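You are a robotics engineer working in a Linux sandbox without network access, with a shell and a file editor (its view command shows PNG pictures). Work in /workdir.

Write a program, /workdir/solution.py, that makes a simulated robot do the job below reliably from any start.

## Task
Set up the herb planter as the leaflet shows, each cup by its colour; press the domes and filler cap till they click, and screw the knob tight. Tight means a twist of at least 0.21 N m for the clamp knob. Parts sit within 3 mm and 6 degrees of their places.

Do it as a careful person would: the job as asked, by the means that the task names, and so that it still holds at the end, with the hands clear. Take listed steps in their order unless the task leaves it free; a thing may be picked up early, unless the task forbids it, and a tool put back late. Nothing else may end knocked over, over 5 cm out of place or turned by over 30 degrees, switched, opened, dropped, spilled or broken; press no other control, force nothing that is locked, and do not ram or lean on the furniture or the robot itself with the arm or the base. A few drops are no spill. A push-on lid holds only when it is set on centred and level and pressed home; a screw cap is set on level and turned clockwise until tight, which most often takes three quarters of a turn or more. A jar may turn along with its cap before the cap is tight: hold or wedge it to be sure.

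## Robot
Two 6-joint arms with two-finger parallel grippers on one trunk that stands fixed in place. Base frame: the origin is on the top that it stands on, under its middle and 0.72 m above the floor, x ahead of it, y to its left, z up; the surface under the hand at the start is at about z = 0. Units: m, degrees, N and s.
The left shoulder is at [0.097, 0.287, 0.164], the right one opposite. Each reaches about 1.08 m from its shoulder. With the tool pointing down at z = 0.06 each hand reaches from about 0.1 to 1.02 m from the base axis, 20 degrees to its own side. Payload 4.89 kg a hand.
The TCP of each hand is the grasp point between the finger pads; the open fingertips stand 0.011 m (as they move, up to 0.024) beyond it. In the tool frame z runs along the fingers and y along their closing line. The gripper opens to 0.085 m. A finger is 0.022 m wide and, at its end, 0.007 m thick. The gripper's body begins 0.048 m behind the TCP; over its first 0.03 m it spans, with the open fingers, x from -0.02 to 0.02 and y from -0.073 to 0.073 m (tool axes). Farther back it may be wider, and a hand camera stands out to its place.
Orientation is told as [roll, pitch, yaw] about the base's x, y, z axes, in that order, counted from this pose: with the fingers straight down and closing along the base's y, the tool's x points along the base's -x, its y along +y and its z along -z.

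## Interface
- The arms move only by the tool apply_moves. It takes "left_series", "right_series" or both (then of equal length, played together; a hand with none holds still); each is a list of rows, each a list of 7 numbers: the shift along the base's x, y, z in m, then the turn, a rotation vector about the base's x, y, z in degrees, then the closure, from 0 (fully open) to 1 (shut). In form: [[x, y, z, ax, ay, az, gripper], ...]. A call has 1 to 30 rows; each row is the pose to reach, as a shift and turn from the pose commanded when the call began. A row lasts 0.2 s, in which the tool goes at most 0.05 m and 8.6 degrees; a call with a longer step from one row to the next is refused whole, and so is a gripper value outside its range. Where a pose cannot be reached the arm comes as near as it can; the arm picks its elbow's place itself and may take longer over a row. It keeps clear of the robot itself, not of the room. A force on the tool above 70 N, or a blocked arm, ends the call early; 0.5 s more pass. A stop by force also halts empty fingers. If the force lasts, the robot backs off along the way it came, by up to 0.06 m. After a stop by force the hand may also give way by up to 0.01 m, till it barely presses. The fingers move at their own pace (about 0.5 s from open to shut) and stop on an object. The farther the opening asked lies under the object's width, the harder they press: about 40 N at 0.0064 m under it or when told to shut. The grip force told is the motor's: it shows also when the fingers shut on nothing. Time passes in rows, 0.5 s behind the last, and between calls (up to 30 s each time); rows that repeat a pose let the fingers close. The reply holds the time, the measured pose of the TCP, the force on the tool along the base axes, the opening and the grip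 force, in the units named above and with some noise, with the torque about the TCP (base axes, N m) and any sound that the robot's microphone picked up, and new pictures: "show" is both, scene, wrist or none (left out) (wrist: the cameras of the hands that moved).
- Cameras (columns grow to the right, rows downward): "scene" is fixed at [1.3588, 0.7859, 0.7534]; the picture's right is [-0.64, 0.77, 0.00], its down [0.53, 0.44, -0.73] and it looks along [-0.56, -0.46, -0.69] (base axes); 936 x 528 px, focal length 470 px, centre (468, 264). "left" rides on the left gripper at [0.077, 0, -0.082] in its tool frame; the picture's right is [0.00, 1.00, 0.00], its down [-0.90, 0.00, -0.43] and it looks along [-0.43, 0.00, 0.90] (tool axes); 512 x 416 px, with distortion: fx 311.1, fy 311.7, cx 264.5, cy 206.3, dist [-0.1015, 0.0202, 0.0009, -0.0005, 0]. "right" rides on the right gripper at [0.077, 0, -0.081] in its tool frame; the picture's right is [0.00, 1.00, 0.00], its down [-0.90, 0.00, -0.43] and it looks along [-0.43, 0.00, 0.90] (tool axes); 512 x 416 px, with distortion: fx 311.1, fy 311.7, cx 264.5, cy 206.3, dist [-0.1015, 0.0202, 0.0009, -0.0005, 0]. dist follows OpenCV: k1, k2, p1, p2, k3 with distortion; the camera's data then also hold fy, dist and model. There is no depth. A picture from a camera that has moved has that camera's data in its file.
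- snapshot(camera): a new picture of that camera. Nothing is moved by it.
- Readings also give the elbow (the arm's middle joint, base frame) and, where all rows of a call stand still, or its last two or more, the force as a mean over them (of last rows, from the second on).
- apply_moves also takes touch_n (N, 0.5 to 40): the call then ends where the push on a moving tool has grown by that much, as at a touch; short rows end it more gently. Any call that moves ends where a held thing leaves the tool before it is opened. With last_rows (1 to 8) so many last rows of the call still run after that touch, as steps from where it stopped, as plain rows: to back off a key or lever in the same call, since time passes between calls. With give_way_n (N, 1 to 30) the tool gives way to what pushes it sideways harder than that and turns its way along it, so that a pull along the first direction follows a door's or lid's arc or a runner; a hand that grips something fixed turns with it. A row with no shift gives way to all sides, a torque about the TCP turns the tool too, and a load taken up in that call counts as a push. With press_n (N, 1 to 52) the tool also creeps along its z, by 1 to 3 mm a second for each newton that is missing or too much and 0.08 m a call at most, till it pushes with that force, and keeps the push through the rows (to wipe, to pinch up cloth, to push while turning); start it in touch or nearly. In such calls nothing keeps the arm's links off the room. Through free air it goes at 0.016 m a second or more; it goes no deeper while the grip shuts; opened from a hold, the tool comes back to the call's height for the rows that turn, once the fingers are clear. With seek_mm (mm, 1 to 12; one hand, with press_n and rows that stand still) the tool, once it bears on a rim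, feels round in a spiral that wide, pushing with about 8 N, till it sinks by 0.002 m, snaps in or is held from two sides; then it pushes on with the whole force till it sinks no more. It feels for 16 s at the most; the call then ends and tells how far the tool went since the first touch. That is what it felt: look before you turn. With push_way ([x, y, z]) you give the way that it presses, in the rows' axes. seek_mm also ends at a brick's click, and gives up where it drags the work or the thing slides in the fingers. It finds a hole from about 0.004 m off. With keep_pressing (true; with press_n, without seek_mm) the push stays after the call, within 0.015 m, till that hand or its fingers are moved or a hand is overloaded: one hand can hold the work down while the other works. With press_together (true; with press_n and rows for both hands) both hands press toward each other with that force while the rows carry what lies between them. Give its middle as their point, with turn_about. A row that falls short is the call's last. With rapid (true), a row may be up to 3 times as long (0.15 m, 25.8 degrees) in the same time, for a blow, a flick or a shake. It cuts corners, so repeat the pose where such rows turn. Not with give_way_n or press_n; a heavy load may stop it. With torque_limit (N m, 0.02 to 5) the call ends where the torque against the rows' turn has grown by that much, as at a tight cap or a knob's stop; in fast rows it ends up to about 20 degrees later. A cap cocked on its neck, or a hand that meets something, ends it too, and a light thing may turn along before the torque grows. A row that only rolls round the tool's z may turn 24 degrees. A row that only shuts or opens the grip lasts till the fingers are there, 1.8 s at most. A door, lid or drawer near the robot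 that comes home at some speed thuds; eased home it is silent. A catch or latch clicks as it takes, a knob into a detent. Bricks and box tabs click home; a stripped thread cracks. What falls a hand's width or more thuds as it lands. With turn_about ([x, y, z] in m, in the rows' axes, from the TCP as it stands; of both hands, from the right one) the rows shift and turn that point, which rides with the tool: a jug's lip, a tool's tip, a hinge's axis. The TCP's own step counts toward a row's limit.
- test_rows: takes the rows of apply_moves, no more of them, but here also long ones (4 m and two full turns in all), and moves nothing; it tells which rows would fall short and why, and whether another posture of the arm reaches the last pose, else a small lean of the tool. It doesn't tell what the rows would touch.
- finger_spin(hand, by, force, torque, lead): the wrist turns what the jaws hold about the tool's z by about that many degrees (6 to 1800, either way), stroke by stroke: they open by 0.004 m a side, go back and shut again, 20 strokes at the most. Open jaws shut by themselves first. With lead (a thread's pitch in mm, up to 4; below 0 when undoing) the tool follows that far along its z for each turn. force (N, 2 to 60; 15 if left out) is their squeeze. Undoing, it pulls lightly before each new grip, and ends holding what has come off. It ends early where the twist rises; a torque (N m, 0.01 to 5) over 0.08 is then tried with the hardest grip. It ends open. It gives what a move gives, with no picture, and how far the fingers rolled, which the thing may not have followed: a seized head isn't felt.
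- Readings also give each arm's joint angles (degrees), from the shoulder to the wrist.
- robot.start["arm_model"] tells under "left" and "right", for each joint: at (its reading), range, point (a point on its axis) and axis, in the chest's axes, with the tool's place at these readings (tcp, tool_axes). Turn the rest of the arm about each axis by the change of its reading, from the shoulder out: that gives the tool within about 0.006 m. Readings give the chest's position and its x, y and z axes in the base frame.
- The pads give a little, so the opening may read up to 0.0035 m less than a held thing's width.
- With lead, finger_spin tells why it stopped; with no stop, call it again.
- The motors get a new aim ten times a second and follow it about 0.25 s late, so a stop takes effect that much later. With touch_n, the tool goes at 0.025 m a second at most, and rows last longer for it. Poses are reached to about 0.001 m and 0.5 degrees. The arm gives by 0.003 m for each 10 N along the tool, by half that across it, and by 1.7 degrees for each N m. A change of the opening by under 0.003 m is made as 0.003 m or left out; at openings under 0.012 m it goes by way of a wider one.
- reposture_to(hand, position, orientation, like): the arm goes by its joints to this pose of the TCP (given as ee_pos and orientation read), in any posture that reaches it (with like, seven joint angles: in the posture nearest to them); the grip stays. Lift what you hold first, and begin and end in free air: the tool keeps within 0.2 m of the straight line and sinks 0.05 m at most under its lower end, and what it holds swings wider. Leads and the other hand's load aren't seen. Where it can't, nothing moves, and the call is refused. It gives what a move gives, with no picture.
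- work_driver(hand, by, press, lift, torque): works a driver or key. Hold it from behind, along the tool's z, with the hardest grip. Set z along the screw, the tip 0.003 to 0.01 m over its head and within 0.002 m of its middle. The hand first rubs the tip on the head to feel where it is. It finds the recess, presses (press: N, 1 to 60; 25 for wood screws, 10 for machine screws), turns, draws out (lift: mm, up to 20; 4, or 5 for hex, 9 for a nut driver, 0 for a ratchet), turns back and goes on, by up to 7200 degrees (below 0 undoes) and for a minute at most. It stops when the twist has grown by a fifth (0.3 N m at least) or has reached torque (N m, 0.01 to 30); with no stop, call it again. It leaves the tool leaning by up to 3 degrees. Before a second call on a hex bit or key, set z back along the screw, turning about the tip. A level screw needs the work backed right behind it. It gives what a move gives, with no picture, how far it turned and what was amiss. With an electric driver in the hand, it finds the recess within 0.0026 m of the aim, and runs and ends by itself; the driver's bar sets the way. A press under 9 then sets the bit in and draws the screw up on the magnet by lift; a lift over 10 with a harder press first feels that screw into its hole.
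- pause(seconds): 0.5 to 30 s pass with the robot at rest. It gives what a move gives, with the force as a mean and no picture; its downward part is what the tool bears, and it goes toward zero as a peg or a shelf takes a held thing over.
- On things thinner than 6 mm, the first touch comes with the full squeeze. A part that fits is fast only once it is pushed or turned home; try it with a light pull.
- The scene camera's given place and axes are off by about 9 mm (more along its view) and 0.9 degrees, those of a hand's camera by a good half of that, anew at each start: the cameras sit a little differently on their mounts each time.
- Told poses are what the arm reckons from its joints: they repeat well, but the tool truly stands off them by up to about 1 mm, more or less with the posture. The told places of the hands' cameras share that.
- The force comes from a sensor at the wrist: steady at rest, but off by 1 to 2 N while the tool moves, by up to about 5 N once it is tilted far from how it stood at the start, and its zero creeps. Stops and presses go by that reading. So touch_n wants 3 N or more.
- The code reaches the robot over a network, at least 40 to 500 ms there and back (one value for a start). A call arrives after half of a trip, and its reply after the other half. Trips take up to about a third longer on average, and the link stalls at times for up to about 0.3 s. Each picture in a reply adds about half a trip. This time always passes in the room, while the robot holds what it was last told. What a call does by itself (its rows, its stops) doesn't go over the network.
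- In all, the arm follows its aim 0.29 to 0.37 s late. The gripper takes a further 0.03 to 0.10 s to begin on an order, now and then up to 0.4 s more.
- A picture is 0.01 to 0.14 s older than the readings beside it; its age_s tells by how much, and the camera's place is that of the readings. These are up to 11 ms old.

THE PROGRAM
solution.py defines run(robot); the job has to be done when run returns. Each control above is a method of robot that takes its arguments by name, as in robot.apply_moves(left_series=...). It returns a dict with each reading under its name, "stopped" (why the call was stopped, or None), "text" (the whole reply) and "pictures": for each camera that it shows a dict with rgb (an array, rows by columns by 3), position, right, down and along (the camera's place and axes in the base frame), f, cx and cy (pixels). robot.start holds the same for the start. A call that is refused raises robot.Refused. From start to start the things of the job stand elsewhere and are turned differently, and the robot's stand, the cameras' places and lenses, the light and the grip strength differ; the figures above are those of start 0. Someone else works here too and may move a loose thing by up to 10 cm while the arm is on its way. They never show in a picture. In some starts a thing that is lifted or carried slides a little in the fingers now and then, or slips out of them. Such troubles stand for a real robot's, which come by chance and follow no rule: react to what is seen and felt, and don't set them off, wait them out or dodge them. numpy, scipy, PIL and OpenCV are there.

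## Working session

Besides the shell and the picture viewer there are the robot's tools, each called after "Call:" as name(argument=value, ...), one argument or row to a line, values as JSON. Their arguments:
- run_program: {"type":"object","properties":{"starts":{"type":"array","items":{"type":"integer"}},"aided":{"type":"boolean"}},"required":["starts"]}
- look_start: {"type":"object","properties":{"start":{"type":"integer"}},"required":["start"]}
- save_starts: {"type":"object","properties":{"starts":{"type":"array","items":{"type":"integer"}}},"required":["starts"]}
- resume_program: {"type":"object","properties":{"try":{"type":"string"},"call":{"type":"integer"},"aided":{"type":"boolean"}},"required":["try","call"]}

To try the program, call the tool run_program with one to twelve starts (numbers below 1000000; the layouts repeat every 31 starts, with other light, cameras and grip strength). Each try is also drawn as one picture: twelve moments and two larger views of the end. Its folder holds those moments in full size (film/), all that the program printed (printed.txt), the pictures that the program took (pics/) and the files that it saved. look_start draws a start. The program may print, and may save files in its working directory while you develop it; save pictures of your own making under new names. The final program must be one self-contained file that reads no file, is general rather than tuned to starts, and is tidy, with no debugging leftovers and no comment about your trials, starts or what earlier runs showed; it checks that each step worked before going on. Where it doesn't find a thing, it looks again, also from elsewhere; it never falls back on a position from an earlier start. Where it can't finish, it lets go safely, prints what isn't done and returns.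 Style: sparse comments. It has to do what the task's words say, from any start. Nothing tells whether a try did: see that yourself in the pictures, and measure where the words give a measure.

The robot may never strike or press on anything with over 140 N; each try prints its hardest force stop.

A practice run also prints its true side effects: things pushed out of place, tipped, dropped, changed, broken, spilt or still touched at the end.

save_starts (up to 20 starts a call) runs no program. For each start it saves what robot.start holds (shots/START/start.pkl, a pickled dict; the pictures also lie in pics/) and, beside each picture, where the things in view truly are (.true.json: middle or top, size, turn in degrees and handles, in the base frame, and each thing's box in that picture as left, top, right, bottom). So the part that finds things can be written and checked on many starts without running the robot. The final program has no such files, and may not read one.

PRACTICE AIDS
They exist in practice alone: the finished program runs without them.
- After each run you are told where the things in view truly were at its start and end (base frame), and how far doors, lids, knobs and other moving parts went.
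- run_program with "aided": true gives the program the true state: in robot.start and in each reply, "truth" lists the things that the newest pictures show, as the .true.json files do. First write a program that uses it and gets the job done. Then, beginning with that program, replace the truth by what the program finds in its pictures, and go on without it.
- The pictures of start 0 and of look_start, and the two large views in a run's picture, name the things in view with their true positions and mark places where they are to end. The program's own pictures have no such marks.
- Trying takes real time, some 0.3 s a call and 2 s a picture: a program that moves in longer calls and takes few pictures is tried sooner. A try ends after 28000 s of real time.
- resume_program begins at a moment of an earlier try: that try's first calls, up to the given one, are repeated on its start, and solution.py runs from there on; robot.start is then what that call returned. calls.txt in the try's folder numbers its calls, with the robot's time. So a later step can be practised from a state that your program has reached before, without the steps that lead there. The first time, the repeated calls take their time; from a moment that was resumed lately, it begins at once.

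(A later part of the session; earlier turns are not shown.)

```bash
cd /workdir && cat src/g_find.py
```

```text
# ---------------------------------------------------------------- finding things

class Thing:
    def __init__(self, kind, pose, score=0.0):
        self.kind, self.shape, self.name, self.pose, self.score = kind, kind.shape, kind.name, pose, score
        self.home, self.failures, self.missed = False, 0, []

    @property
    def middle(self):
        return self.pose(self.shape.middle)


def evidence(views, tint, points):
    """The mean, over the pictures that show them, of a colour at these points."""
    total, count = np.zeros((2,) + points.shape[:-1])
    for view in views:
        uv = view.project(points)
        seen = sample(view.clear, uv)
        total += sample(view.tint(tint), uv) * seen
        count += seen
    return total / 255 / (count + 0.3)


def grid(centre, half, cell):
    steps = np.arange(-round(half / cell), round(half / cell) + 1) * cell
    return np.stack(np.meshgrid(centre[0] + steps, centre[1] + steps, indexing="ij"), -1)


def with_height(xy, z):
    return np.concatenate([xy, np.broadcast_to(z, xy.shape[:-1])[..., None]], -1)


def contrast(views, kind, pose, blockers):
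    """How much more of its colour lies just inside a thing's outline than outside."""
    gains = []
    for view in views:
        eye, shape = view.pose.p, kind.shape
        index, outline = shape.visible(pose.local(eye))
        index = index[outline]
        points = pose(shape.points[index])
        uv = view.project(points)
        along = view.project(points + shape.tangents[index] @ pose.R.T * MM) - uv
        out = along[:, ::-1] * [1, -1] / (np.linalg.norm(along, axis=1, keepdims=True) + 1e-9)
        bulge = view.project(points + (shape.first + shape.second)[index] @ pose.R.T * MM) - uv
        width = max(2.5, 0.0024 * view.focal[0] / np.linalg.norm(eye - pose(shape.middle)))
        out *= np.where(np.sum(out * bulge, 1) < 0, -width, width)[:, None]
        keep = view.shows(points) & (sample(view.clear, uv + out) > 0)
        for other, place in blockers:
            keep &= ~other.crossings(place.local(points), place.local(eye))[0]
        gains += list(view.excess(kind.edge_tint, uv - out, uv + out)[keep])
    return np.sum(gains) / (len(gains) + 5)


def deck_way_round(views, pose):
    """Of the deck's two ways round, the one whose filler hole lies where the pictures show no white."""
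    poses = [pose, pose @ Pose(R=about_z(180))]
    whites = [np.concatenate([sample(v.tint("white"), v.project(hole))[v.shows(hole)] for v in views])
              for hole in (p(circle(5, DECK_THICK, *FILLER_HOLE, n=8)) for p in poses)]
    return poses[int(min(map(len, whites)) > 0 and whites[1].mean() < whites[0].mean() - 50)]


def in_fingers(view, kind, tool, pose, pivot):
    """Fits a held thing, which may have slid down or swung about a pivot between the pads."""
    shape, across = kind.shape, tool.R[:, 1]
    down = unit(across * across[2] - Z)

    def fitted(start, slack=(4, 1, 4, 1, 9, 0.5), reaches=(20, 14, 9, 6, 4, 3, 2)):
        return Thing(kind, *fit([view], shape, start, slack, reaches, kind.edge_tint, axes=tool.R, pivot=pivot))

    best, free = fitted(pose, (0.8, 0.5, 0.8, 0.4, 1, 0.5), (6, 4, 3, 2, 2)), fitted(pose)
    note("hold", kind.name, *[f"{tool.local(t.pose.p) / MM - tool.local(pose.p) / MM} {turn_of(t.pose.R @ pose.R.T) @ across:.1f} {t.score:.2f}" for t in (best, free)])  # dev
    shift = np.linalg.norm(view.project(free.pose(shape.outline)) - view.project(best.pose(shape.outline)), axis=1)
    best = free if free.score > best.score + 0.07 and shift.max() > 2.5 else best
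    if best.score < 0.5:
        swung = [Pose(pivot, turn(swing * across)) @ Pose(-pivot) @ pose for swing in (0, 20, 45, 70, 100, -20, -45, -70, -100)]
        fits = [fitted(start.shifted(slide * down)) for start in swung for slide in (0, 0.009, 0.018, 0.027, -0.009)
                if start(shape.centre)[2] < pose(shape.centre)[2] + 0.014 and shape.distance(start.local(pivot - slide * down)) < 0.009]
        other = max(fits, key=lambda thing: thing.score)
        note("hold search", kind.name, tool.local(other.pose.p) / MM - tool.local(pose.p) / MM, f"{turn_of(other.pose.R @ pose.R.T) @ across:.1f} {other.score:.2f}")  # dev
        best = other if other.score > max(best.score + 0.15, 0.47) else best
    return best


class World:
    """What is known of the things on the table."""

    def __init__(self, base):
        self.things, self.base, self.edges = [], base, None
        self.centre, self.reach = base[:2] + [0.5, -0.04], 0.72

    def map_table(self, views):
        xy = grid(self.centre, self.reach + 0.15, 0.01)
        labels, _ = ndimage.label(ndimage.binary_opening(evidence(views, "table", with_height(xy, 0)) > 0.6,
                                                         np.ones((3, 3))))
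        self.edges = ConvexHull(xy[(np.bincount(labels.ravel()) > 20)[labels] & (labels > 0)]).equations

    def inset(self, xy):
        """How far points lie inside the table's edge."""
        return -(xy[..., :2] @ self.edges[:, :2].T + self.edges[:, 2]).max(-1)

    def all(self, name):
        return [thing for thing in self.things if thing.name == name]

    def one(self, name):
        return next(iter(self.all(name)), None)

    def ground(self, xy, under=1.0, skip=()):
        """The height of the surface that a loose thing would lie on."""
        z = np.zeros(np.shape(xy)[:-1])
        for thing in self.things:
            top = thing.pose.p[2] + {"tray": 0.008, "stand": 0.008, "deck": 0.005, "tank": 0.004}.get(thing.name, 9)
            if top < under and thing not in skip:
                low, high = np.vstack(thing.shape.solids[0]).min(0), np.vstack(thing.shape.solids[0]).max(0)
                local = thing.pose.local(with_height(np.asarray(xy), top))
                z = np.where(((local > low) & (local < high))[..., :2].all(-1), np.maximum(z, top), z)
        return z

    def resting(self, kind, pose, skip):
        """The poses that a thing may settle in about a given one, also across the edge of a board."""
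        middle = pose(kind.shape.middle)
        R = kind.nearest_rest(pose)[1]
        if kind.level:
            return [kind.lying(R, *middle[:2], kind.floor)]
        flat = kind.lying(R, *middle[:2], 0)
        points, middle, under = flat(kind.shape.points), flat(kind.shape.centre), middle[2] + 0.01
        points = points[points[:, 2] < 0.012]
        rises = self.ground(points[:, :2], under, skip) - points[:, 2]
        if np.ptp(rises + points[:, 2]) < MM:
            return [flat.shifted(rises.max() * Z)]
        poses = []
        for offset in (0 * X, X, Y, -X, -Y):
            plane = linprog([*(0.002 + kind.shape.size / 25) * offset[:2], 1], -with_height(points[:, :2] - middle[:2], 1), -rises,
                            bounds=[(-0.45, 0.45)] * 2 + [(-1, 1)]).x
            leaning = Pose(middle, align(Z, [-plane[0], -plane[1], 1])) @ Pose(-middle) @ flat
            corners = leaning(kind.shape.points)
            if all(apart(kind, leaning, other)[1] > 3 for other in poses):
                poses.append(leaning.shifted((self.ground(corners[:, :2], under, skip) - corners[:, 2]).max() * Z))
        return poses

    def unlikeliness(self, kind, pose, skip):
        """A penalty for a pose that floats, is sunk into the ground or leans on nothing."""
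        points = pose(kind.shape.points[::3])
        heights = points[:, 2] - self.ground(points[:, :2], pose(kind.shape.middle)[2] + 0.01, skip)
        gaps = np.min([t.kind.body.distance(t.pose.local(points)) for t in self.things if t not in skip]
                      + [points[:, 2] + 1], 0)
        loose = min(heights.min(), max(gaps.min(), 0)) if heights.min() > 0 else -np.percentile(heights, 3)
        leaning = all(angle_between(pose.axis, rest.axis) > 7 for rest in self.resting(kind, pose, skip))
        return 0.03 * np.clip(loose / MM - 1.5, 0, 8) + 0.15 * (leaning and gaps[heights > 0.005].min(initial=1) > 0.003)

    def blockers(self, point, radius, views, skip=()):
        """Things that may hide some of a ball from these pictures."""
        found = []
        for thing in self.things:
            if thing in skip or thing.name == "stand" and thing.shape.distance(thing.pose.local(point)) < 0:
                continue
            lines = np.vstack([np.linspace(point, view.pose.p, 40) for view in views])
            if thing.kind.body.distance(thing.pose.local(lines)).min() < radius:
                found.append((thing.kind.body, thing.pose))
        return found

    def best_views(self, views, kind, pose, skip=(), most=5):
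        """The nearest pictures that show a thing well."""
        points = pose(kind.shape.probes(2 * MM, 30)[0])
        ranked = []
        for view in views:
            seen = view.shows(points)
            if seen.mean() > 0.25:
                for shape, place in self.blockers(pose(kind.shape.middle), kind.shape.radius, [view], skip):
                    seen &= ~shape.crossings(place.local(points), place.local(view.pose.p))[0]
                if seen.mean() > 0.25:
                    ranked.append((seen.mean() / np.linalg.norm(view.pose.p - points.mean(0)), len(ranked), view))
        return [view for *_, view in sorted(ranked, reverse=True)[:most]]

    def refine(self, kind, pose, views, skip=(), play=5.0, reaches=(6, 4, 3, 2, 2)):
        """Fits a thing as it rests flat and, if that explains the pictures clearly worse, leaning on something."""
        views = self.best_views(views, kind, pose, skip)
        if not views:
            return Thing(kind, pose)
        middle = pose(kind.shape.middle)
        blockers = self.blockers(middle, kind.shape.radius, views, skip)

        def fitted(start, slack, handicap):
            result, score = fit(views, kind.shape, start, slack, reaches, kind.edge_tint, blockers)
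            if kind.edge_tint:
                score = np.sqrt(score * max(contrast(views, kind, result, blockers), 0.02))
            if kind is KINDS["deck"]:
                result = deck_way_round(views, result)
            return Thing(kind, result, score - handicap - kind.doubt * (kind.nearest_rest(result)[0] > 0))

        rests = self.resting(kind, pose, skip)
        spin = 0 if kind.period == 0 and abs(kind.nearest_rest(pose)[1][2, 2]) > 0.99 else 2 * play
        sway = [2 * (angle_between(rest.axis, kind.nearest_rest(rest)[1][:, 2]) > 1) for rest in rests]
        best = max((fitted(rest, [play, play, 0.4, s, s, spin], 0) for rest, s in zip(rests, sway)), key=lambda t: t.score)
        if kind.level:
            best.pose.p[2] = rests[0].p[2]
        if kind.level or best.score > 0.85:
            return best
        leaning = all(np.linalg.norm(r.p - pose.p) > 0.002 or angle_between(r.axis, pose.axis) > 3 for r in rests)
        free = fitted(pose if leaning else best.pose, [play, play, play, 9, 9, spin], 0.05)
        free.score -= self.unlikeliness(kind, free.pose, skip)
        return max(best, free, key=lambda thing: thing.score)

    def spots(self, kind, views, centre, reach, most, skip):
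        """Places where the pictures agree on a patch of the thing's colour and size."""
        shape = kind.shape
        cell = np.clip(shape.size / 16, 4 * MM, 16 * MM)
        xy = grid(centre, reach, cell)
        low = kind.lying(kind.rests[0], 0, 0, 0)(shape.middle)[2]
        points = with_height(xy, kind.floor + low if kind.level else self.ground(xy, skip=skip) + min(low, 0.02))
        patch = evidence(views, kind.tint, points)
        blur = max(np.ptp(shape.corners, axis=0)[:2].min() / 4 / cell, 0.8)
        patch = ndimage.gaussian_filter(patch, blur) - 0.8 * ndimage.gaussian_filter(patch, 3 * blur)
        peaks = (patch == ndimage.maximum_filter(patch, int(2.5 * blur) * 2 + 1)) & (patch > 0.03)
        peaks &= (self.inset(xy) > -0.03) & (spread(xy, self.base[:2]) > 0.2) & (spread(xy, 0) > 0.1) & (xy[..., 0] > 0)
        for leaflet in set(self.all("leaflet")) - set(skip):
            peaks &= LEAFLET.distance(leaflet.pose.local(with_height(xy, 0.001))) > 0
        return points[peaks][np.argsort(-patch[peaks])][:most]

    def guesses(self, kind, views, spot, rests, skip):
        """The resting poses near a spot that best match where the pictures show the thing's colour."""
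        shape = kind.shape
        cell = np.clip(shape.size / 22, 2.5 * MM, 12 * MM)
        half = 8 * cell + shape.radius + 3 * cell
        ground = kind.floor if kind.level else float(self.ground(spot[:2], skip=skip))
        levels = ground + np.arange(0, np.ptp(shape.corners[:, 2]) + (0 if kind.level else 0.03), cell) + cell / 2
        xy = grid(spot, half, cell)
        near = [v for v in views if v.shows(spot + shape.corners[::7] - shape.middle).any()]
        volume = evidence(near, kind.tint, np.stack([with_height(xy, z) for z in levels], 2))
        corner = np.r_[xy[0, 0], levels[0]]
        shifts = with_height(grid((0, 0), 8, 1), 0).reshape(-1, 3).astype(int)
        found = []
        for k, rest in enumerate(rests):
            period = kind.period if abs(rest[2, 2]) > 0.99 else 360
            for yaw in np.arange(0, max(period, 1), 7.5 if shape.size > 0.1 else 15):
                pose = kind.lying(about_z(yaw) @ rest, *spot[:2], ground)
                means = []
                for probes in shape.probes(cell):
                    index = np.round((pose(probes) - corner) / cell).astype(int)
                    index[:, 2] = np.clip(index[:, 2], 0, len(levels) - 1)
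                    means.append(volume[tuple(np.moveaxis(index + shifts[:, None], -1, 0))].mean(1))
                score = means[0] - 0.8 * means[1]
                found.append((score.max(), k, pose.shifted(shifts[score.argmax()] * cell)))
        distinct = []
        for score, k, pose in sorted(found, key=lambda f: -f[0]):
            rivals = [other for _, rest, other in distinct if rest == k]
            if len(rivals) < (2 if len(rests) > 1 else 3) and all(apart(kind, pose, o)[1] > 40 for o in rivals):
                distinct.append((score, k, pose))
        return [(score, pose) for score, _, pose in distinct if not self.taken(kind, pose, skip)]

    def taken(self, kind, pose, skip=()):
        """Whether a known thing already fills this place."""
        points = pose(kind.shape.probes(3 * MM, 40)[0])
        return any(np.mean(thing.kind.body.distance(thing.pose.local(points)) < 0.001) > 0.45 for thing in self.things
                   if thing not in skip and (kind.level or thing.kind.tint != "wood"))

    def second_thoughts(self, thing, views, skip):
        """Tries the poses that look much alike: any rest of a squat thing, a lying post shifted or reversed."""
        kind, middle, poses = thing.kind, thing.shape.middle, []
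        if kind.shape.size < 0.03 and 0.3 < thing.score < 0.8:
            turns = [about_z(yaw) @ rest for rest in kind.rests for yaw in range(0, 360, 30 if rest[2, 0] ** 2 > 0.5 else 360)]
            poses = [Pose(thing.middle, R) @ Pose(-middle) for R in turns]
        elif kind.name == "post" and thing.score < 0.6 and thing.pose.tilt > 60:
            poses = [thing.pose @ Pose(middle + shift * Z, turn(flip * X)) @ Pose(-middle)
                     for shift in np.arange(-0.06, 0.061, 0.008) for flip in (0, 180)]
        return max([thing] + [self.refine(kind, pose, views, skip) for pose in poses], key=lambda t: t.score)

    def examine(self, kind, views, spot, guesses, skip):
        """The best fit among first guesses; where that is poor, among leaning and shifted ones too."""
        large = kind.shape.size > 0.1

        def best(poses, *others):
            reaches = (14, 9, 6, 4, 3, 2) if large else (6, 4, 3, 2)
            fits = [self.refine(kind, pose, views, skip, 10 if large else 5, reaches) for pose in poses]
            return max(fits + list(others), key=lambda t: t.score)

        thing = best([pose for score, pose in guesses if score > 0.55 * guesses[0][0]])
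        thing = self.second_thoughts(thing, views, skip)
        if thing.score < 0.6 and guesses[0][0] > 0.15:
            if large:
                poses = [thing.pose @ Pose(kind.shape.size / 8 * d) for d in (0 * X, X, -X, Y, -Y)]
                poses.append(thing.pose @ Pose(2 * kind.shape.solids[0][0].mean(0) * [1, 1, 0], about_z(180)))
            else:
                leans = [turn([0, tilt, 0]) for tilt in (18, 45, 135)]
                poses = [thing.pose] + [pose for _, pose in self.guesses(kind, views, spot, leans, skip)[:3]]
            thing = best(poses, thing)
        return thing

    def search(self, kind, views, centre, reach, count=1, skip=()):
        """The best matches for a kind of thing among those not yet known."""
        options = [(spot, self.guesses(kind, views, spot, kind.rests, skip))
                   for spot in self.spots(kind, views, centre, reach, count + 5, skip)]
        options = sorted([o for o in options if o[1]], key=lambda o: -o[1][0][0])
        found = []
        for spot, guesses in options:
            sure = sum(thing.score > 0.55 for thing in found) >= count
            if guesses[0][0] < (0.7 * options[count - 1][1][0][0] if sure else 0.08):
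                break
            if any(t.score > 0.55 and spread(t.middle, guesses[0][1](kind.shape.middle)) < 0.015 for t in found):
                continue
            thing = self.examine(kind, views, spot, guesses, skip)
            twins = [t for t in found if spread(t.middle, thing.middle) < 0.015 + kind.shape.size / 10]
            if not self.taken(kind, thing.pose, skip) and all(t.score < thing.score for t in twins):
                found = [t for t in found if t not in twins] + [thing]
        return sorted([t for t in found if t.score > 0.25], key=lambda thing: -thing.score)[:count]

    def well_seen(self, thing, views):
        return max(view.shows(thing.pose(thing.shape.outline)).mean() for view in views) > 0.6

    def planter(self):
        return [thing for thing in self.things if thing.home or thing.name == "tank"]

    def anchor(self):
        """The part by which the planter is followed."""
        return next((thing for thing in self.things if thing.kind is SEATED_DECK), self.one("tank"))

    def put(self, thing, pose):
        """Gives a thing a new pose; the tank and the parts in it move as one."""
        motion = pose @ thing.pose.inv
        motion.R = turn(turn_of(motion.R))
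        for other in self.planter() if thing in self.planter() else [thing]:
            other.pose = motion @ other.pose

    def track(self, thing, views):
        """Finds a thing again, where it was or, in the newest picture, nearby."""
        found = self.refine(thing.kind, thing.pose, views, [thing], reaches=(9, 6, 4, 3, 2, 2))
        found = self.second_thoughts(found, views, [thing])
        if found.score < 0.5:
            skip = self.planter() if thing in self.planter() else [thing]
            others = self.search(thing.kind, views if thing.kind.level else views[-1:], thing.middle, 0.15, 1, skip)
            note("track", thing.name, f"{found.score:.2f}", [((t.middle - thing.middle) / MM, round(t.pose.tilt), round(float(t.score), 2)) for t in others])  # dev
            found = next((t for t in others if t.score > max(found.score + 0.1, 0.38)), found)
        twins = [t for t in self.all(thing.name) if t is not thing and spread(t.middle, found.middle) < 0.015]
        if found.score < 0.25 or twins:
            return False
        if thing.kind is SEATED_DECK and abs(wrap(found.pose.yaw - thing.pose.yaw)) > 90:
            found.pose = found.pose @ Pose(R=about_z(180))
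        self.put(thing, found.pose)
        thing.score = found.score
        return True

    def refit(self, thing, views, slack, reaches=(6, 4, 3, 2, 2), **options):
        """Fits a part of the planter about its known pose; returns the pose and how well the pictures confirm it."""
        blockers = self.blockers(thing.middle, thing.shape.radius, views, [thing])
        return fit(views, thing.shape, thing.pose, slack, reaches, thing.kind.edge_tint, blockers, **options)

    def fix_host(self, seat, views):
        """Refits the planter, and then the part of it that has this seat; tells whether it is there."""
        host = self.one(seat.host)
        for part in dict.fromkeys([self.anchor(), self.one("tank")]):
            pose, score = self.refit(part, views, [1.5, 1.5, 0.6, 0, 0, 1], (9, 6, 4, 3, 2, 2))
            note("anchor", part.name, (pose.p - part.pose.p) / MM, f"{wrap(pose.yaw - part.pose.yaw):.2f} {score:.2f}")  # dev
            if score > 0.35:
                self.put(part, Pose([*pose.p[:2], part.pose.p[2]], pose.R))
                break
        if host is self.anchor():
            return score > 0.35
        mouth = (host.pose @ seat.place)(seat.depth * Z)
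        if host.name == "post":
            pose, own = max((self.refit(host, views, [0.4, 0.4, 0.2, 1, 1, 2], (reach, 6, 4, 3, 2, 2), focus=mouth,
                                        pivot=host.pose(0.02 * Z)) for reach in (6, 11, 18)), key=lambda f: f[1])
        else:
            pose, own = self.refit(host, views, [0.8, 0.8, 0.1, 0, 0, 0], (7, 5, 3, 2, 2),
                                   focus=mouth if host.name == "tank" else None)
        note("host", host.name, ((pose @ seat.place)(seat.depth * Z) - mouth) / MM, f"{wrap(pose.yaw - host.pose.yaw):.2f} {own:.2f}")  # dev
        if own > 0.35:
            host.pose = pose
        return score > 0.35 or own > 0.5

    def post_in_holder(self, views):
        """The post, if the pictures show its edges over the stand's holder; that also tells the stand's way round."""
        options = []
        for stand in self.all("stand"):
            for quarter in range(4):
                start = stand.pose @ Pose(R=about_z(90 * quarter))
                board = self.examine(stand.kind, views, start.p, [(1, start)], [stand]).pose
                start = board @ at(*POST_HOLDER)
                pose, edges = fit(self.best_views(views, KINDS["post"], start, [stand]), POST, start,
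                                  [2, 2, 0.4, 1.5, 1.5, 3], (6, 4, 3, 2), blockers=[(STAND, board)], pivot=start.p)
                options.append((edges, quarter, pose, board))
                if edges > 0.5:
                    break
            edges, _, pose, board = max(options)
            if edges > 0.3:
                stand.pose = board
                return [Thing(KINDS["post"], pose, edges)]
        return []

    def complete(self, views, names):
        """Looks through the pictures for the things of these kinds that aren't known yet."""
        for kind in (KINDS[name] for name in names):
            missing = kind.count - len(self.all(kind.name))
            if missing:
                self.things += (kind.name == "post" and self.post_in_holder(views)
                                or self.search(kind, views, self.centre, self.reach, missing))
            if kind.name == "leaflet":
                for view in views:
                    self.hide_leaflet(view)

    def hide_leaflet(self, view):
        for leaflet in self.all("leaflet"):
            face = leaflet.pose(np.mgrid[-0.211:0.2111:12j, 0:1:9j].reshape(2, -1).T @ [X, [0, 0.14, 0.2675]])
            face = face[view.pose.local(face)[:, 2] > 0.04]
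            if len(face) > 2:
                mask = np.zeros_like(view.clear)
                view.cover(cv2.fillConvexPoly(mask, cv2.convexHull(np.int32(view.project(face))), 1), 0)

    def height_error(self, views):
        """How much too high the pictures put the large things that stand on the table."""
        errors = [fit(self.best_views(views, t.kind, t.pose, [t]), t.shape, t.pose, [4, 4, 6, 0, 0, 2],
                      (6, 4, 3, 2, 2), t.kind.tint)[0].p[2] for t in self.all("tank") + self.all("tray")]
        return np.mean(errors or [0])


def apart(kind, a, b):
    """Distance and angle between two poses of a thing, as far as its symmetry lets one tell."""
    middle = kind.shape.middle
    if kind.period == 0:
        return np.linalg.norm(a(middle) - b(middle)), angle_between(a.axis, b.axis)
    angles = [np.linalg.norm(turn_of(a.R.T @ b.R @ about_z(spin))) for spin in range(0, 360, kind.period)]
    return np.linalg.norm(a(middle) - b(middle)), min(angles)
```

```bash
cd /workdir && cat src/h_plan.py
```

```text
# ---------------------------------------------------------------- planning

HOVER, LIFT, FAR = 0.08, 0.045, 0.05
PILLARS = Shape([lathe((70, 0), (70, 900), x=0, y=0)], step=900)


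class Seat:
    """Where a part belongs, in the frame of the thing that takes it (lengths in mm).

    depth: how far it goes in; pitch: the most that the tool may lean on it; drop: how early it may be let go;
    clicks: it has to be pressed home; peek: from where over the rim it is aimed."""

    def __init__(self, part, host, place, depth, pitch=0, drop=0, clicks=False, peek=(0, 0, 25)):
        self.part, self.host, self.place, self.pitch, self.clicks = part, host, place, pitch, clicks
        self.depth, self.drop, self.peek = depth * MM, drop * MM, np.array(peek) * MM


class Grip:
    """A tool pose on a thing, with the thing's width there and the opening to come with."""

    def __init__(self, tool, point, width, opening, direct, cost):
        self.tool, self.point, self.width, self.opening = tool, point, width, opening
        self.direct, self.cost = direct, cost


def holds(kind):
    """Ways to hold a thing, in its own frame: places, axes, grip points, widths and how poor each is."""
    rows = []
    for number, (point, width, bite, line) in enumerate(kind.grips):
        lines = circle(1000, 0, n=48) if line is None else np.array([line, -line])
        pitches = np.arange(-180, 180, 7.5)
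        y = np.repeat(lines, len(pitches), 0)
        z = turn(y * np.tile(pitches, len(lines))[:, None]) @ (X if y[0, 2] else -Z)
        x, ones = np.cross(y, z), np.ones(len(y))
        for slide, depth, cost in ((0, bite, 0), (0, 3.5, 5), (5, 4, 8), (-5, 4, 8), (7, 2.5, 25), (-7, 2.5, 25)):
            p = (point + slide * x + depth * z) * MM - fingertip(width * MM) * z
            rows.append((p, np.stack([x, y, z], -1), np.outer(ones, point) * MM, ones * width * MM,
                         ones * (cost + 40 * (number > 0 and not kind.period))))
    return [np.concatenate(column) for column in zip(*rows)]


def stack(poses):
    return np.array([pose.p for pose in poses]), np.array([pose.R for pose in poses])


def degrees_of(cosine):
    return np.degrees(np.arccos(np.clip(cosine, -1, 1)))


class Planner:
    def __init__(self, world, arm):
        self.world, self.arm = world, arm
        self.blocked, self.leaflet_margin = [], 0.004
        self.own_base = Shape([lathe((85, 0), (85, 240), x=arm.base[0] / MM, y=arm.base[1] / MM)], step=900)

    def gaps(self, centres, radii, skip=(), extra=()):
        """For each row of balls, the least gap to the table and the things, up to FAR."""
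        radii = np.broadcast_to(radii, centres.shape[:-1])
        gap = np.minimum(centres[..., 2] - radii, FAR)
        bodies = [(t.kind.body, t.pose) for t in self.world.things if t not in skip]
        for body, pose in bodies + [(shape, Pose()) for shape in extra]:
            local = pose.local(centres)
            outside = np.maximum(np.abs(local - body.middle) - np.ptp(body.corners, axis=0) / 2, 0)
            bound = np.sqrt(np.sum(outside ** 2, -1)) - radii
            near = bound < gap
            if near.any():
                gap[near] = np.minimum(gap[near], np.maximum(bound[near], body.distance(local[near]) - radii[near]))
        return gap.min(-1)

    def room(self, p, R, width, skip=(), held=None):
        """The gap that arm, gripper and load keep in each of these tool poses; -1 where it is out of reach."""
        p, R = np.reshape(p, (-1, 3)), np.reshape(R, (-1, 3, 3))
        joints = self.arm.inverse(p, R)
        room, good = np.full(len(p), -1.0), np.flatnonzero(~np.isnan(joints[:, 0]))
        balls, leaflets = gripper_balls(width), self.world.all("leaflet")
        others = [thing for thing in self.world.things if thing not in leaflets]
        if held:
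            thing, hold = held
            skip = [*skip, thing]
            balls = np.vstack([balls, np.c_[hold(thing.shape.outline), np.zeros(len(thing.shape.outline))]])
        for rows in np.array_split(good, len(good) // 250 + 1) if len(good) else ():
            centres = np.einsum("nij,mj->nmi", R[rows], balls[:, :3]) + p[rows, None]
            _, _, links, radii = self.arm.forward(joints[rows])
            room[rows] = np.min([self.gaps(centres, balls[:, 3], skip, (PILLARS, self.own_base)),
                                 self.gaps(links, radii + 0.004, leaflets + ([held[0]] if held else [])),
                                 self.gaps(links, radii + self.leaflet_margin, others)], 0)
        for blocked in self.blocked:
            room[good] = np.minimum(room[good], (np.abs(joints[good] - blocked)[:, :5].max(1) - 2) / 300)
        return room

    def room_along(self, p, R, ways, width, skip=()):
        """The least gap over shifted copies of tool poses."""
        return np.min([self.room(p + way, R, width, skip) for way in ways], 0)

    def aloft(self, bearing, radius, spin=0, lean=0):
        """A tool pose high over the table."""
        place = self.arm.base * [1, 1, 0] + about_z(bearing) @ [radius, 0, 0.34 if radius < 0.7 else 0.31]
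        return Pose(place, about_z(bearing + spin) @ turn([0, -lean, 0]) @ DOWN)

    def goal(self, seat):
        """The pose of a part on its seat, also while what takes it isn't in place yet."""
        host = self.world.one(seat.host)
        if host.home or host.name == "tank":
            return host.pose @ seat.place
        return self.goal(next(other for other in SEATS if other.part == host.name)) @ seat.place

    def placing(self, thing, hold, width, seat, near, margin=0.001):
        """The best tool pose that puts a held thing on its seat, if there is one."""
        goal = self.goal(seat)
        p, R = stack([goal @ Pose(R=spin) @ hold.inv for spin in thing.kind.spins])
        ways = [Z * (seat.drop + rise) for rise in (0.003, seat.depth, seat.depth + HOVER)]
        room = self.room_along(p, R, ways, width + 0.01, [thing])
        twist = self.arm.inverse(p, R)[:, 5]
        cost = np.abs(twist - near[5]) / 20 + np.abs(twist) / 40 - np.minimum(room, 0.012) / MM
        best = np.argmin(np.where(room > margin, cost, np.inf))
        return Pose(p[best], R[best]) if room[best] > margin else None

    def can_do(self, thing, seat):
        """Whether the thing can be picked up, and its seat be reached with the plainest hold."""
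        point, width, bite, line = thing.kind.grips[0]
        hold = Pose(np.array(point) * MM + (fingertip(width * MM) - bite * MM) * Z, about_z(90) @ DOWN).inv
        near = np.zeros(6)
        return self.placing(thing, hold, width * MM, seat, near) is not None and self.grip(thing, seat, near) is not None

    def grip(self, thing, seat, near):
        """The best way to pick a thing up for its seat, from a hand that stands at the joint angles `near`."""
        pose = thing.kind.plain(thing.pose)
        p, R, points, widths, cost = holds(thing.kind)
        pitch = degrees_of(-R[:, 2, 2])
        p, R = pose(p), pose.R @ R
        tilt, roll = degrees_of(-R[:, 2, 2]), np.abs(90 - degrees_of(R[:, 2, 1]))
        joints = self.arm.inverse(p, R)
        stages = (pitch > seat.pitch + 1).astype(int) + (pitch > 61) + (pitch > 136)
        cost = (cost + 100 * stages + 0.3 * tilt + np.maximum(tilt - 45, 0) + 0.8 * roll + 0.5 * pitch
                + np.abs(joints[:, 5] - near[5]) / 15 + np.maximum(np.abs(joints[:, 5]) - 150, 0) / 3
                + np.maximum(30 - joints[:, 2], 0))
        for missed in thing.missed:
            cost += 15 * ((np.abs(R[:, :, 1] @ missed[:, 1]) > 0.9) & (R[:, :, 2] @ missed[:, 2] > 0.95))
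        order = np.flatnonzero((tilt < 76) & ~np.isnan(cost))
        order = order[np.argsort(cost[order])]
        best = (np.inf, None)
        for batch in np.array_split(order, len(order) // 80 + 1):
            if not len(batch) or cost[batch[0]] > best[0]:
                break
            options = []
            for width, spare in [(width, spare) for width in np.unique(widths[batch]) for spare in (0.016, 0.008)]:
                rows, room = self.approachable(thing, p, R, batch[widths[batch] == width], width, width + spare)
                costs = cost[rows] + 8 * (spare < 0.01) + 2 * np.maximum(0.008 - room, 0) / MM
                options += zip(costs, rows, [width + spare] * len(rows))
            for total, k, opening in sorted(options):
                if total >= best[0]:
                    break
                tool = Pose(p[k], R[k])
                direct = not stages[k] and self.placing(thing, tool.inv @ pose, widths[k], seat, joints[k]) is not None
                total += 100 * (not stages[k] and not direct)
                if total < best[0]:
                    best = total, Grip(tool, pose(points[k]), widths[k], opening, direct, total)
        return best[1]

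    def approachable(self, thing, p, R, rows, width, opening):
        """Those rows of tool poses that the open hand can come to and the shut hand can lift from."""
        room = np.full(len(rows), FAR)
        for back, rise, size in ((0, 0, width), (0, 0, opening), (0.025, 0, opening), (0.05, 0, opening),
                                 (HOVER, 0, opening), (0, LIFT, width)):
            room = np.minimum(room, self.room(p[rows] - back * R[rows, :, 2] + rise * Z, R[rows], size, [thing]))
            rows, room = rows[room > 0.001], room[room > 0.001]
        balls = gripper_balls(opening)
        centres = thing.pose.local(np.einsum("nij,mj->nmi", R[rows], balls[:, :3]) + p[rows, None])
        keep = (thing.shape.distance(centres) - balls[:, 3]).min(1, initial=1) > 0.001
        return rows[keep], room[keep]

    def resting_places(self, thing, hold, width, here, near):
        """Tool poses that set a held thing down on free ground, as upright as the grip allows."""
        world, kind = self.world, thing.kind
        xy = grid(world.centre, 0.5, 0.025).reshape(-1, 2)
        reach, size = spread(xy, self.arm.base[:2]), 0.03 + kind.shape.size / 2
        xy = xy[(world.inset(xy) > size + 0.02) & (reach > 0.42) & (reach < 0.8)]
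        ground = world.ground(xy, 0.02, [thing])
        rim = world.ground(xy[:, None] + circle(size / MM, 0, n=8)[:, :2], 0.02, [thing])
        balls = with_height(xy, ground)[:, None] + np.outer([size + 0.001, size + 0.06], Z)
        gaps = self.gaps(balls, np.array([size, size + 0.03]), [thing])
        cost = spread(xy, here.p[:2]) + 2 * np.abs(spread(xy, self.arm.base[:2]) - 0.68)
        cost += 20 * ground
        cost[(gaps < 0) | (rim != ground[:, None]).any(1)] = np.inf
        upright = angle_between(hold.axis, -Z) < 62
        rests = kind.rests[:1] if upright and kind.rests[0][2, 2] > 0.9 else [r for r in kind.rests if abs(r[2, 2]) < 0.5]
        turns = np.array([about_z(yaw) @ rest @ spin for rest in rests or kind.rests for spin in kind.spins
                          for yaw in (range(0, 360, 30) if kind.period or abs(rest[2, 2]) < 0.5 else [0])])
        tools = turns @ hold.R.T
        tilt = degrees_of(-tools[:, 2, 2])
        turns, tilt = turns[tilt < tilt.min() + 8], tilt[tilt < tilt.min() + 8]
        while np.isfinite(cost.min()):
            k = cost.argmin()
            cost[spread(xy, xy[k]) < 0.04] = np.inf
            p, R = stack([kind.lying(turned, *xy[k], ground[k]) @ hold.inv for turned in turns])
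            room = self.room_along(p, R, [0.003 * Z, HOVER * Z, -HOVER * R[:, :, 2]], width + 0.012, [thing])
            outward = turns[:, :2, 2] @ unit(xy[k] - self.arm.base[:2])
            swing = np.abs(self.arm.inverse(p, R)[:, 5] - near[5])
            poor = np.where(room > 0, tilt + 20 * outward + swing / 15 - np.minimum(room, 0.01) / MM, np.inf)
            if np.isfinite(poor.min()):
                yield Pose(p[poor.argmin()], R[poor.argmin()])

    def resting_place(self, thing, hold, width, here, near, seat):
        """Of the nearest resting places, one where the thing can be taken best for its seat."""
        kept, options = thing.pose, []
        for tool in itertools.islice(self.resting_places(thing, hold, width, here, near), 12):
            thing.pose = tool @ hold
            grip = self.grip(thing, seat, self.arm.inverse(tool.p, tool.R)[0])
            options.append((grip.cost + 3 * len(options) if grip else np.inf, len(options), tool))
            if min(options)[0] < 3 * len(options) + (20 if thing.pose.tilt < 30 else 150):
                break
        thing.pose = kept
        note("resting", [round(float(o[0])) if o[0] < 1e9 else None for o in options])  # dev
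        return min(options)[2] if options else None

    def viewpoint(self, point, distance, width, near, eyes=(), held=None):
        """A tool pose near the joint angles `near` from which the camera sees a point from a new side."""
        bearing = heading(point - self.arm.base)
        R = np.array([about_z(bearing) @ turn([0, -lean, 0]) @ about_z(spin) @ DOWN
                      for lean in (0, 15, 30, 45, -15) for spin in range(0, 360, 20)])
        eye = point - distance * R @ CAMERA.axis
        p = eye - R @ CAMERA.p
        room = self.room(p, R, width, held=held)
        cost = np.abs(self.arm.inverse(p, R) - near).max(1) + degrees_of((eye - point)[:, 2] / distance)
        cost += 2 * np.maximum(0.04 - room, 0) / MM
        cost += 300 * (self.gaps(np.linspace(point + 0.16 * (eye - point), eye, 25, axis=1), 0.0) < 0.004)
        for other in eyes:
            cost += 8 * np.maximum(25 - degrees_of((eye - point) @ unit(other - point) / distance), 0)
        best = np.argmin(np.where(room > 0.012, cost, np.inf))
        return Pose(p[best], R[best]) if room[best] > 0.012 else None

    def leaflet_grip(self, leaflet, goal):
        """The most central pinch of the leaflet's top edge, in its frame, that can carry it to a goal."""
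        down, start = unit([0, -140, -267.5]), leaflet.pose
        across, grips, costs = np.cross(down, X), [], []
        for shift, lean, spin in itertools.product(range(-160, 161, 40), range(-60, 61, 15), (0, 180)):
            R = turn(lean * across) @ np.c_[X, across, down] @ about_z(spin)
            grips.append(Pose(np.array([shift, 141.5, 267.5]) * MM + 0.012 * (down - R[:, 2]), R))
            costs.append(abs(shift) + abs(lean))
        room, twists = FAR, []
        for pose in (goal, start):
            leaflet.pose = pose
            p, R = stack([pose @ grip for grip in grips])
            room = np.minimum(room, self.room_along(p, R, [0 * Z, -LIFT * R[:, :, 2]], 0.035))
            twists.append(self.arm.inverse(p, R)[:, 5])
        costs += 20 * np.maximum(0.006 - room, 0) / MM
        costs[(room < -0.002) | (np.ptp(twists, axis=0) > 90)] = np.inf
        return grips[costs.argmin()] if np.isfinite(costs.min()) else None

    def leaflet_fits(self, leaflet, pose):
        """Whether the leaflet would stand on the table there, touching nothing."""
        points = pose(LEAFLET.points)
        others = [t for t in self.world.things if t is not leaflet]
        gaps = [t.shape.distance(t.pose.local(points)).min() for t in others]
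        gaps += [LEAFLET.distance(pose.local(t.pose(t.shape.outline))).min() for t in others]
        gaps += [shape.distance(points).min() - 0.02 for shape in (PILLARS, self.own_base)]
        return min(gaps) > 0.002 and self.world.inset(pose([0, 0.09, 0])) > 0

    def leaflet_goal(self, leaflet, jobs):
        """The nearest place for the leaflet that frees the most of these parts."""
        start = leaflet.pose
        barred = [job for job in jobs if not self.can_do(*job)]
        leaflet.pose = start.shifted(Z)
        barred, best = [job for job in barred if self.can_do(*job)], (0, None)
        for way in [far * unit(d) for far in (0.02, 0.05, 0.08, 0.11, 0.14, 0.18) for d in (Y, Y + X, Y - X)]:
            leaflet.pose, goal = start, start @ Pose(way + 0.02 * unit(way))
            if best[0] < len(barred) and self.leaflet_fits(leaflet, goal) and self.leaflet_grip(leaflet, goal):
                leaflet.pose = start @ Pose(way)
                best = max(best, (sum(self.can_do(*job) for job in barred), goal), key=lambda b: b[0])
        leaflet.pose = start
        note("make_way", [t.name for t, _ in barred], best[0], best[1] and start.local(best[1].p) / MM)  # dev
        return best[1]

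    def path(self, start, goal, width, held, joints):
        """Poses from start to goal: the joints' own way, each pose raised as far as the things need."""
        ends = self.arm.inverse(*stack([start, goal]))
        if np.isnan(ends[0, 0]):
            ends[0] = joints
        if np.isnan(ends).any():
            return None
        p, R, _, _ = self.arm.forward(np.linspace(*ends, 60))
        turns = Rotation.from_matrix(R[1:] @ R[:-1].swapaxes(1, 2)).magnitude()
        way = np.r_[0, np.cumsum(np.maximum(spread(p[1:], p[:-1]) / 0.025, turns / 0.13) + 1e-6)]
        shares = np.interp(np.linspace(0, way[-1], int(way[-1]) + 2), way, np.linspace(0, 1, 60))
        p, R, _, _ = self.arm.forward(ends[0] + np.outer(shares, ends[1] - ends[0]))
        levels = np.unique(np.r_[np.arange(0.06, 0.47, 0.02), start.p[2], goal.p[2]])
        places = with_height(np.repeat(p[:, None, :2], len(levels), 1), levels)
        room = self.room(places, np.repeat(R, len(levels), 0), width, held=held).reshape(len(p), -1)
        toll = 1 + (10 * levels if held else 0) + (np.maximum(FAR * (0.6 if held else 1) - room, 0) / 0.005) ** 2
        first, last = np.searchsorted(levels, [start.p[2], goal.p[2]])
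        toll[room < 0.002] *= 3
        toll[room < np.clip(min(room[0, first], room[-1, last]) - 0.001, -0.008, 0.002)] = np.inf
        for column, level in ((0, first), (-1, last)):
            if room[column, level] > -1:
                tight = np.isinf(toll[column]) & (room[column] > -1) & (np.abs(levels - levels[level] - 0.02) < 0.021)
                toll[column, tight] = 600
        cells = cheapest(toll, levels, (0, first), (len(p) - 1, last))
        return cells and [Pose(places[cell], R[cell[0]]) for cell in cells[1:-1]] + [goal]


def cheapest(toll, levels, start, goal):
    """The cheapest way through a table of columns and levels."""
    queue, came = [(0.0, start, None)], {}
    while queue:
        total, cell, before = heapq.heappop(queue)
        if cell in came:
            continue
        came[cell] = before
        if cell == goal:
            cells = [cell]
            while came[cells[-1]]:
                cells.append(came[cells[-1]])
            return cells[::-1]
        for across, up in ((1, 0), (1, 1), (1, -1), (0, 1), (0, -1)):
            column, level = cell[0] + across, cell[1] + up
            if column < len(toll) and 0 <= level < len(levels) and np.isfinite(toll[column, level]):
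                length = np.hypot(across, (levels[level] - levels[cell[1]]) / 0.02)
                heapq.heappush(queue, (total + length * toll[column, level], (column, level), cell))
    return None
```

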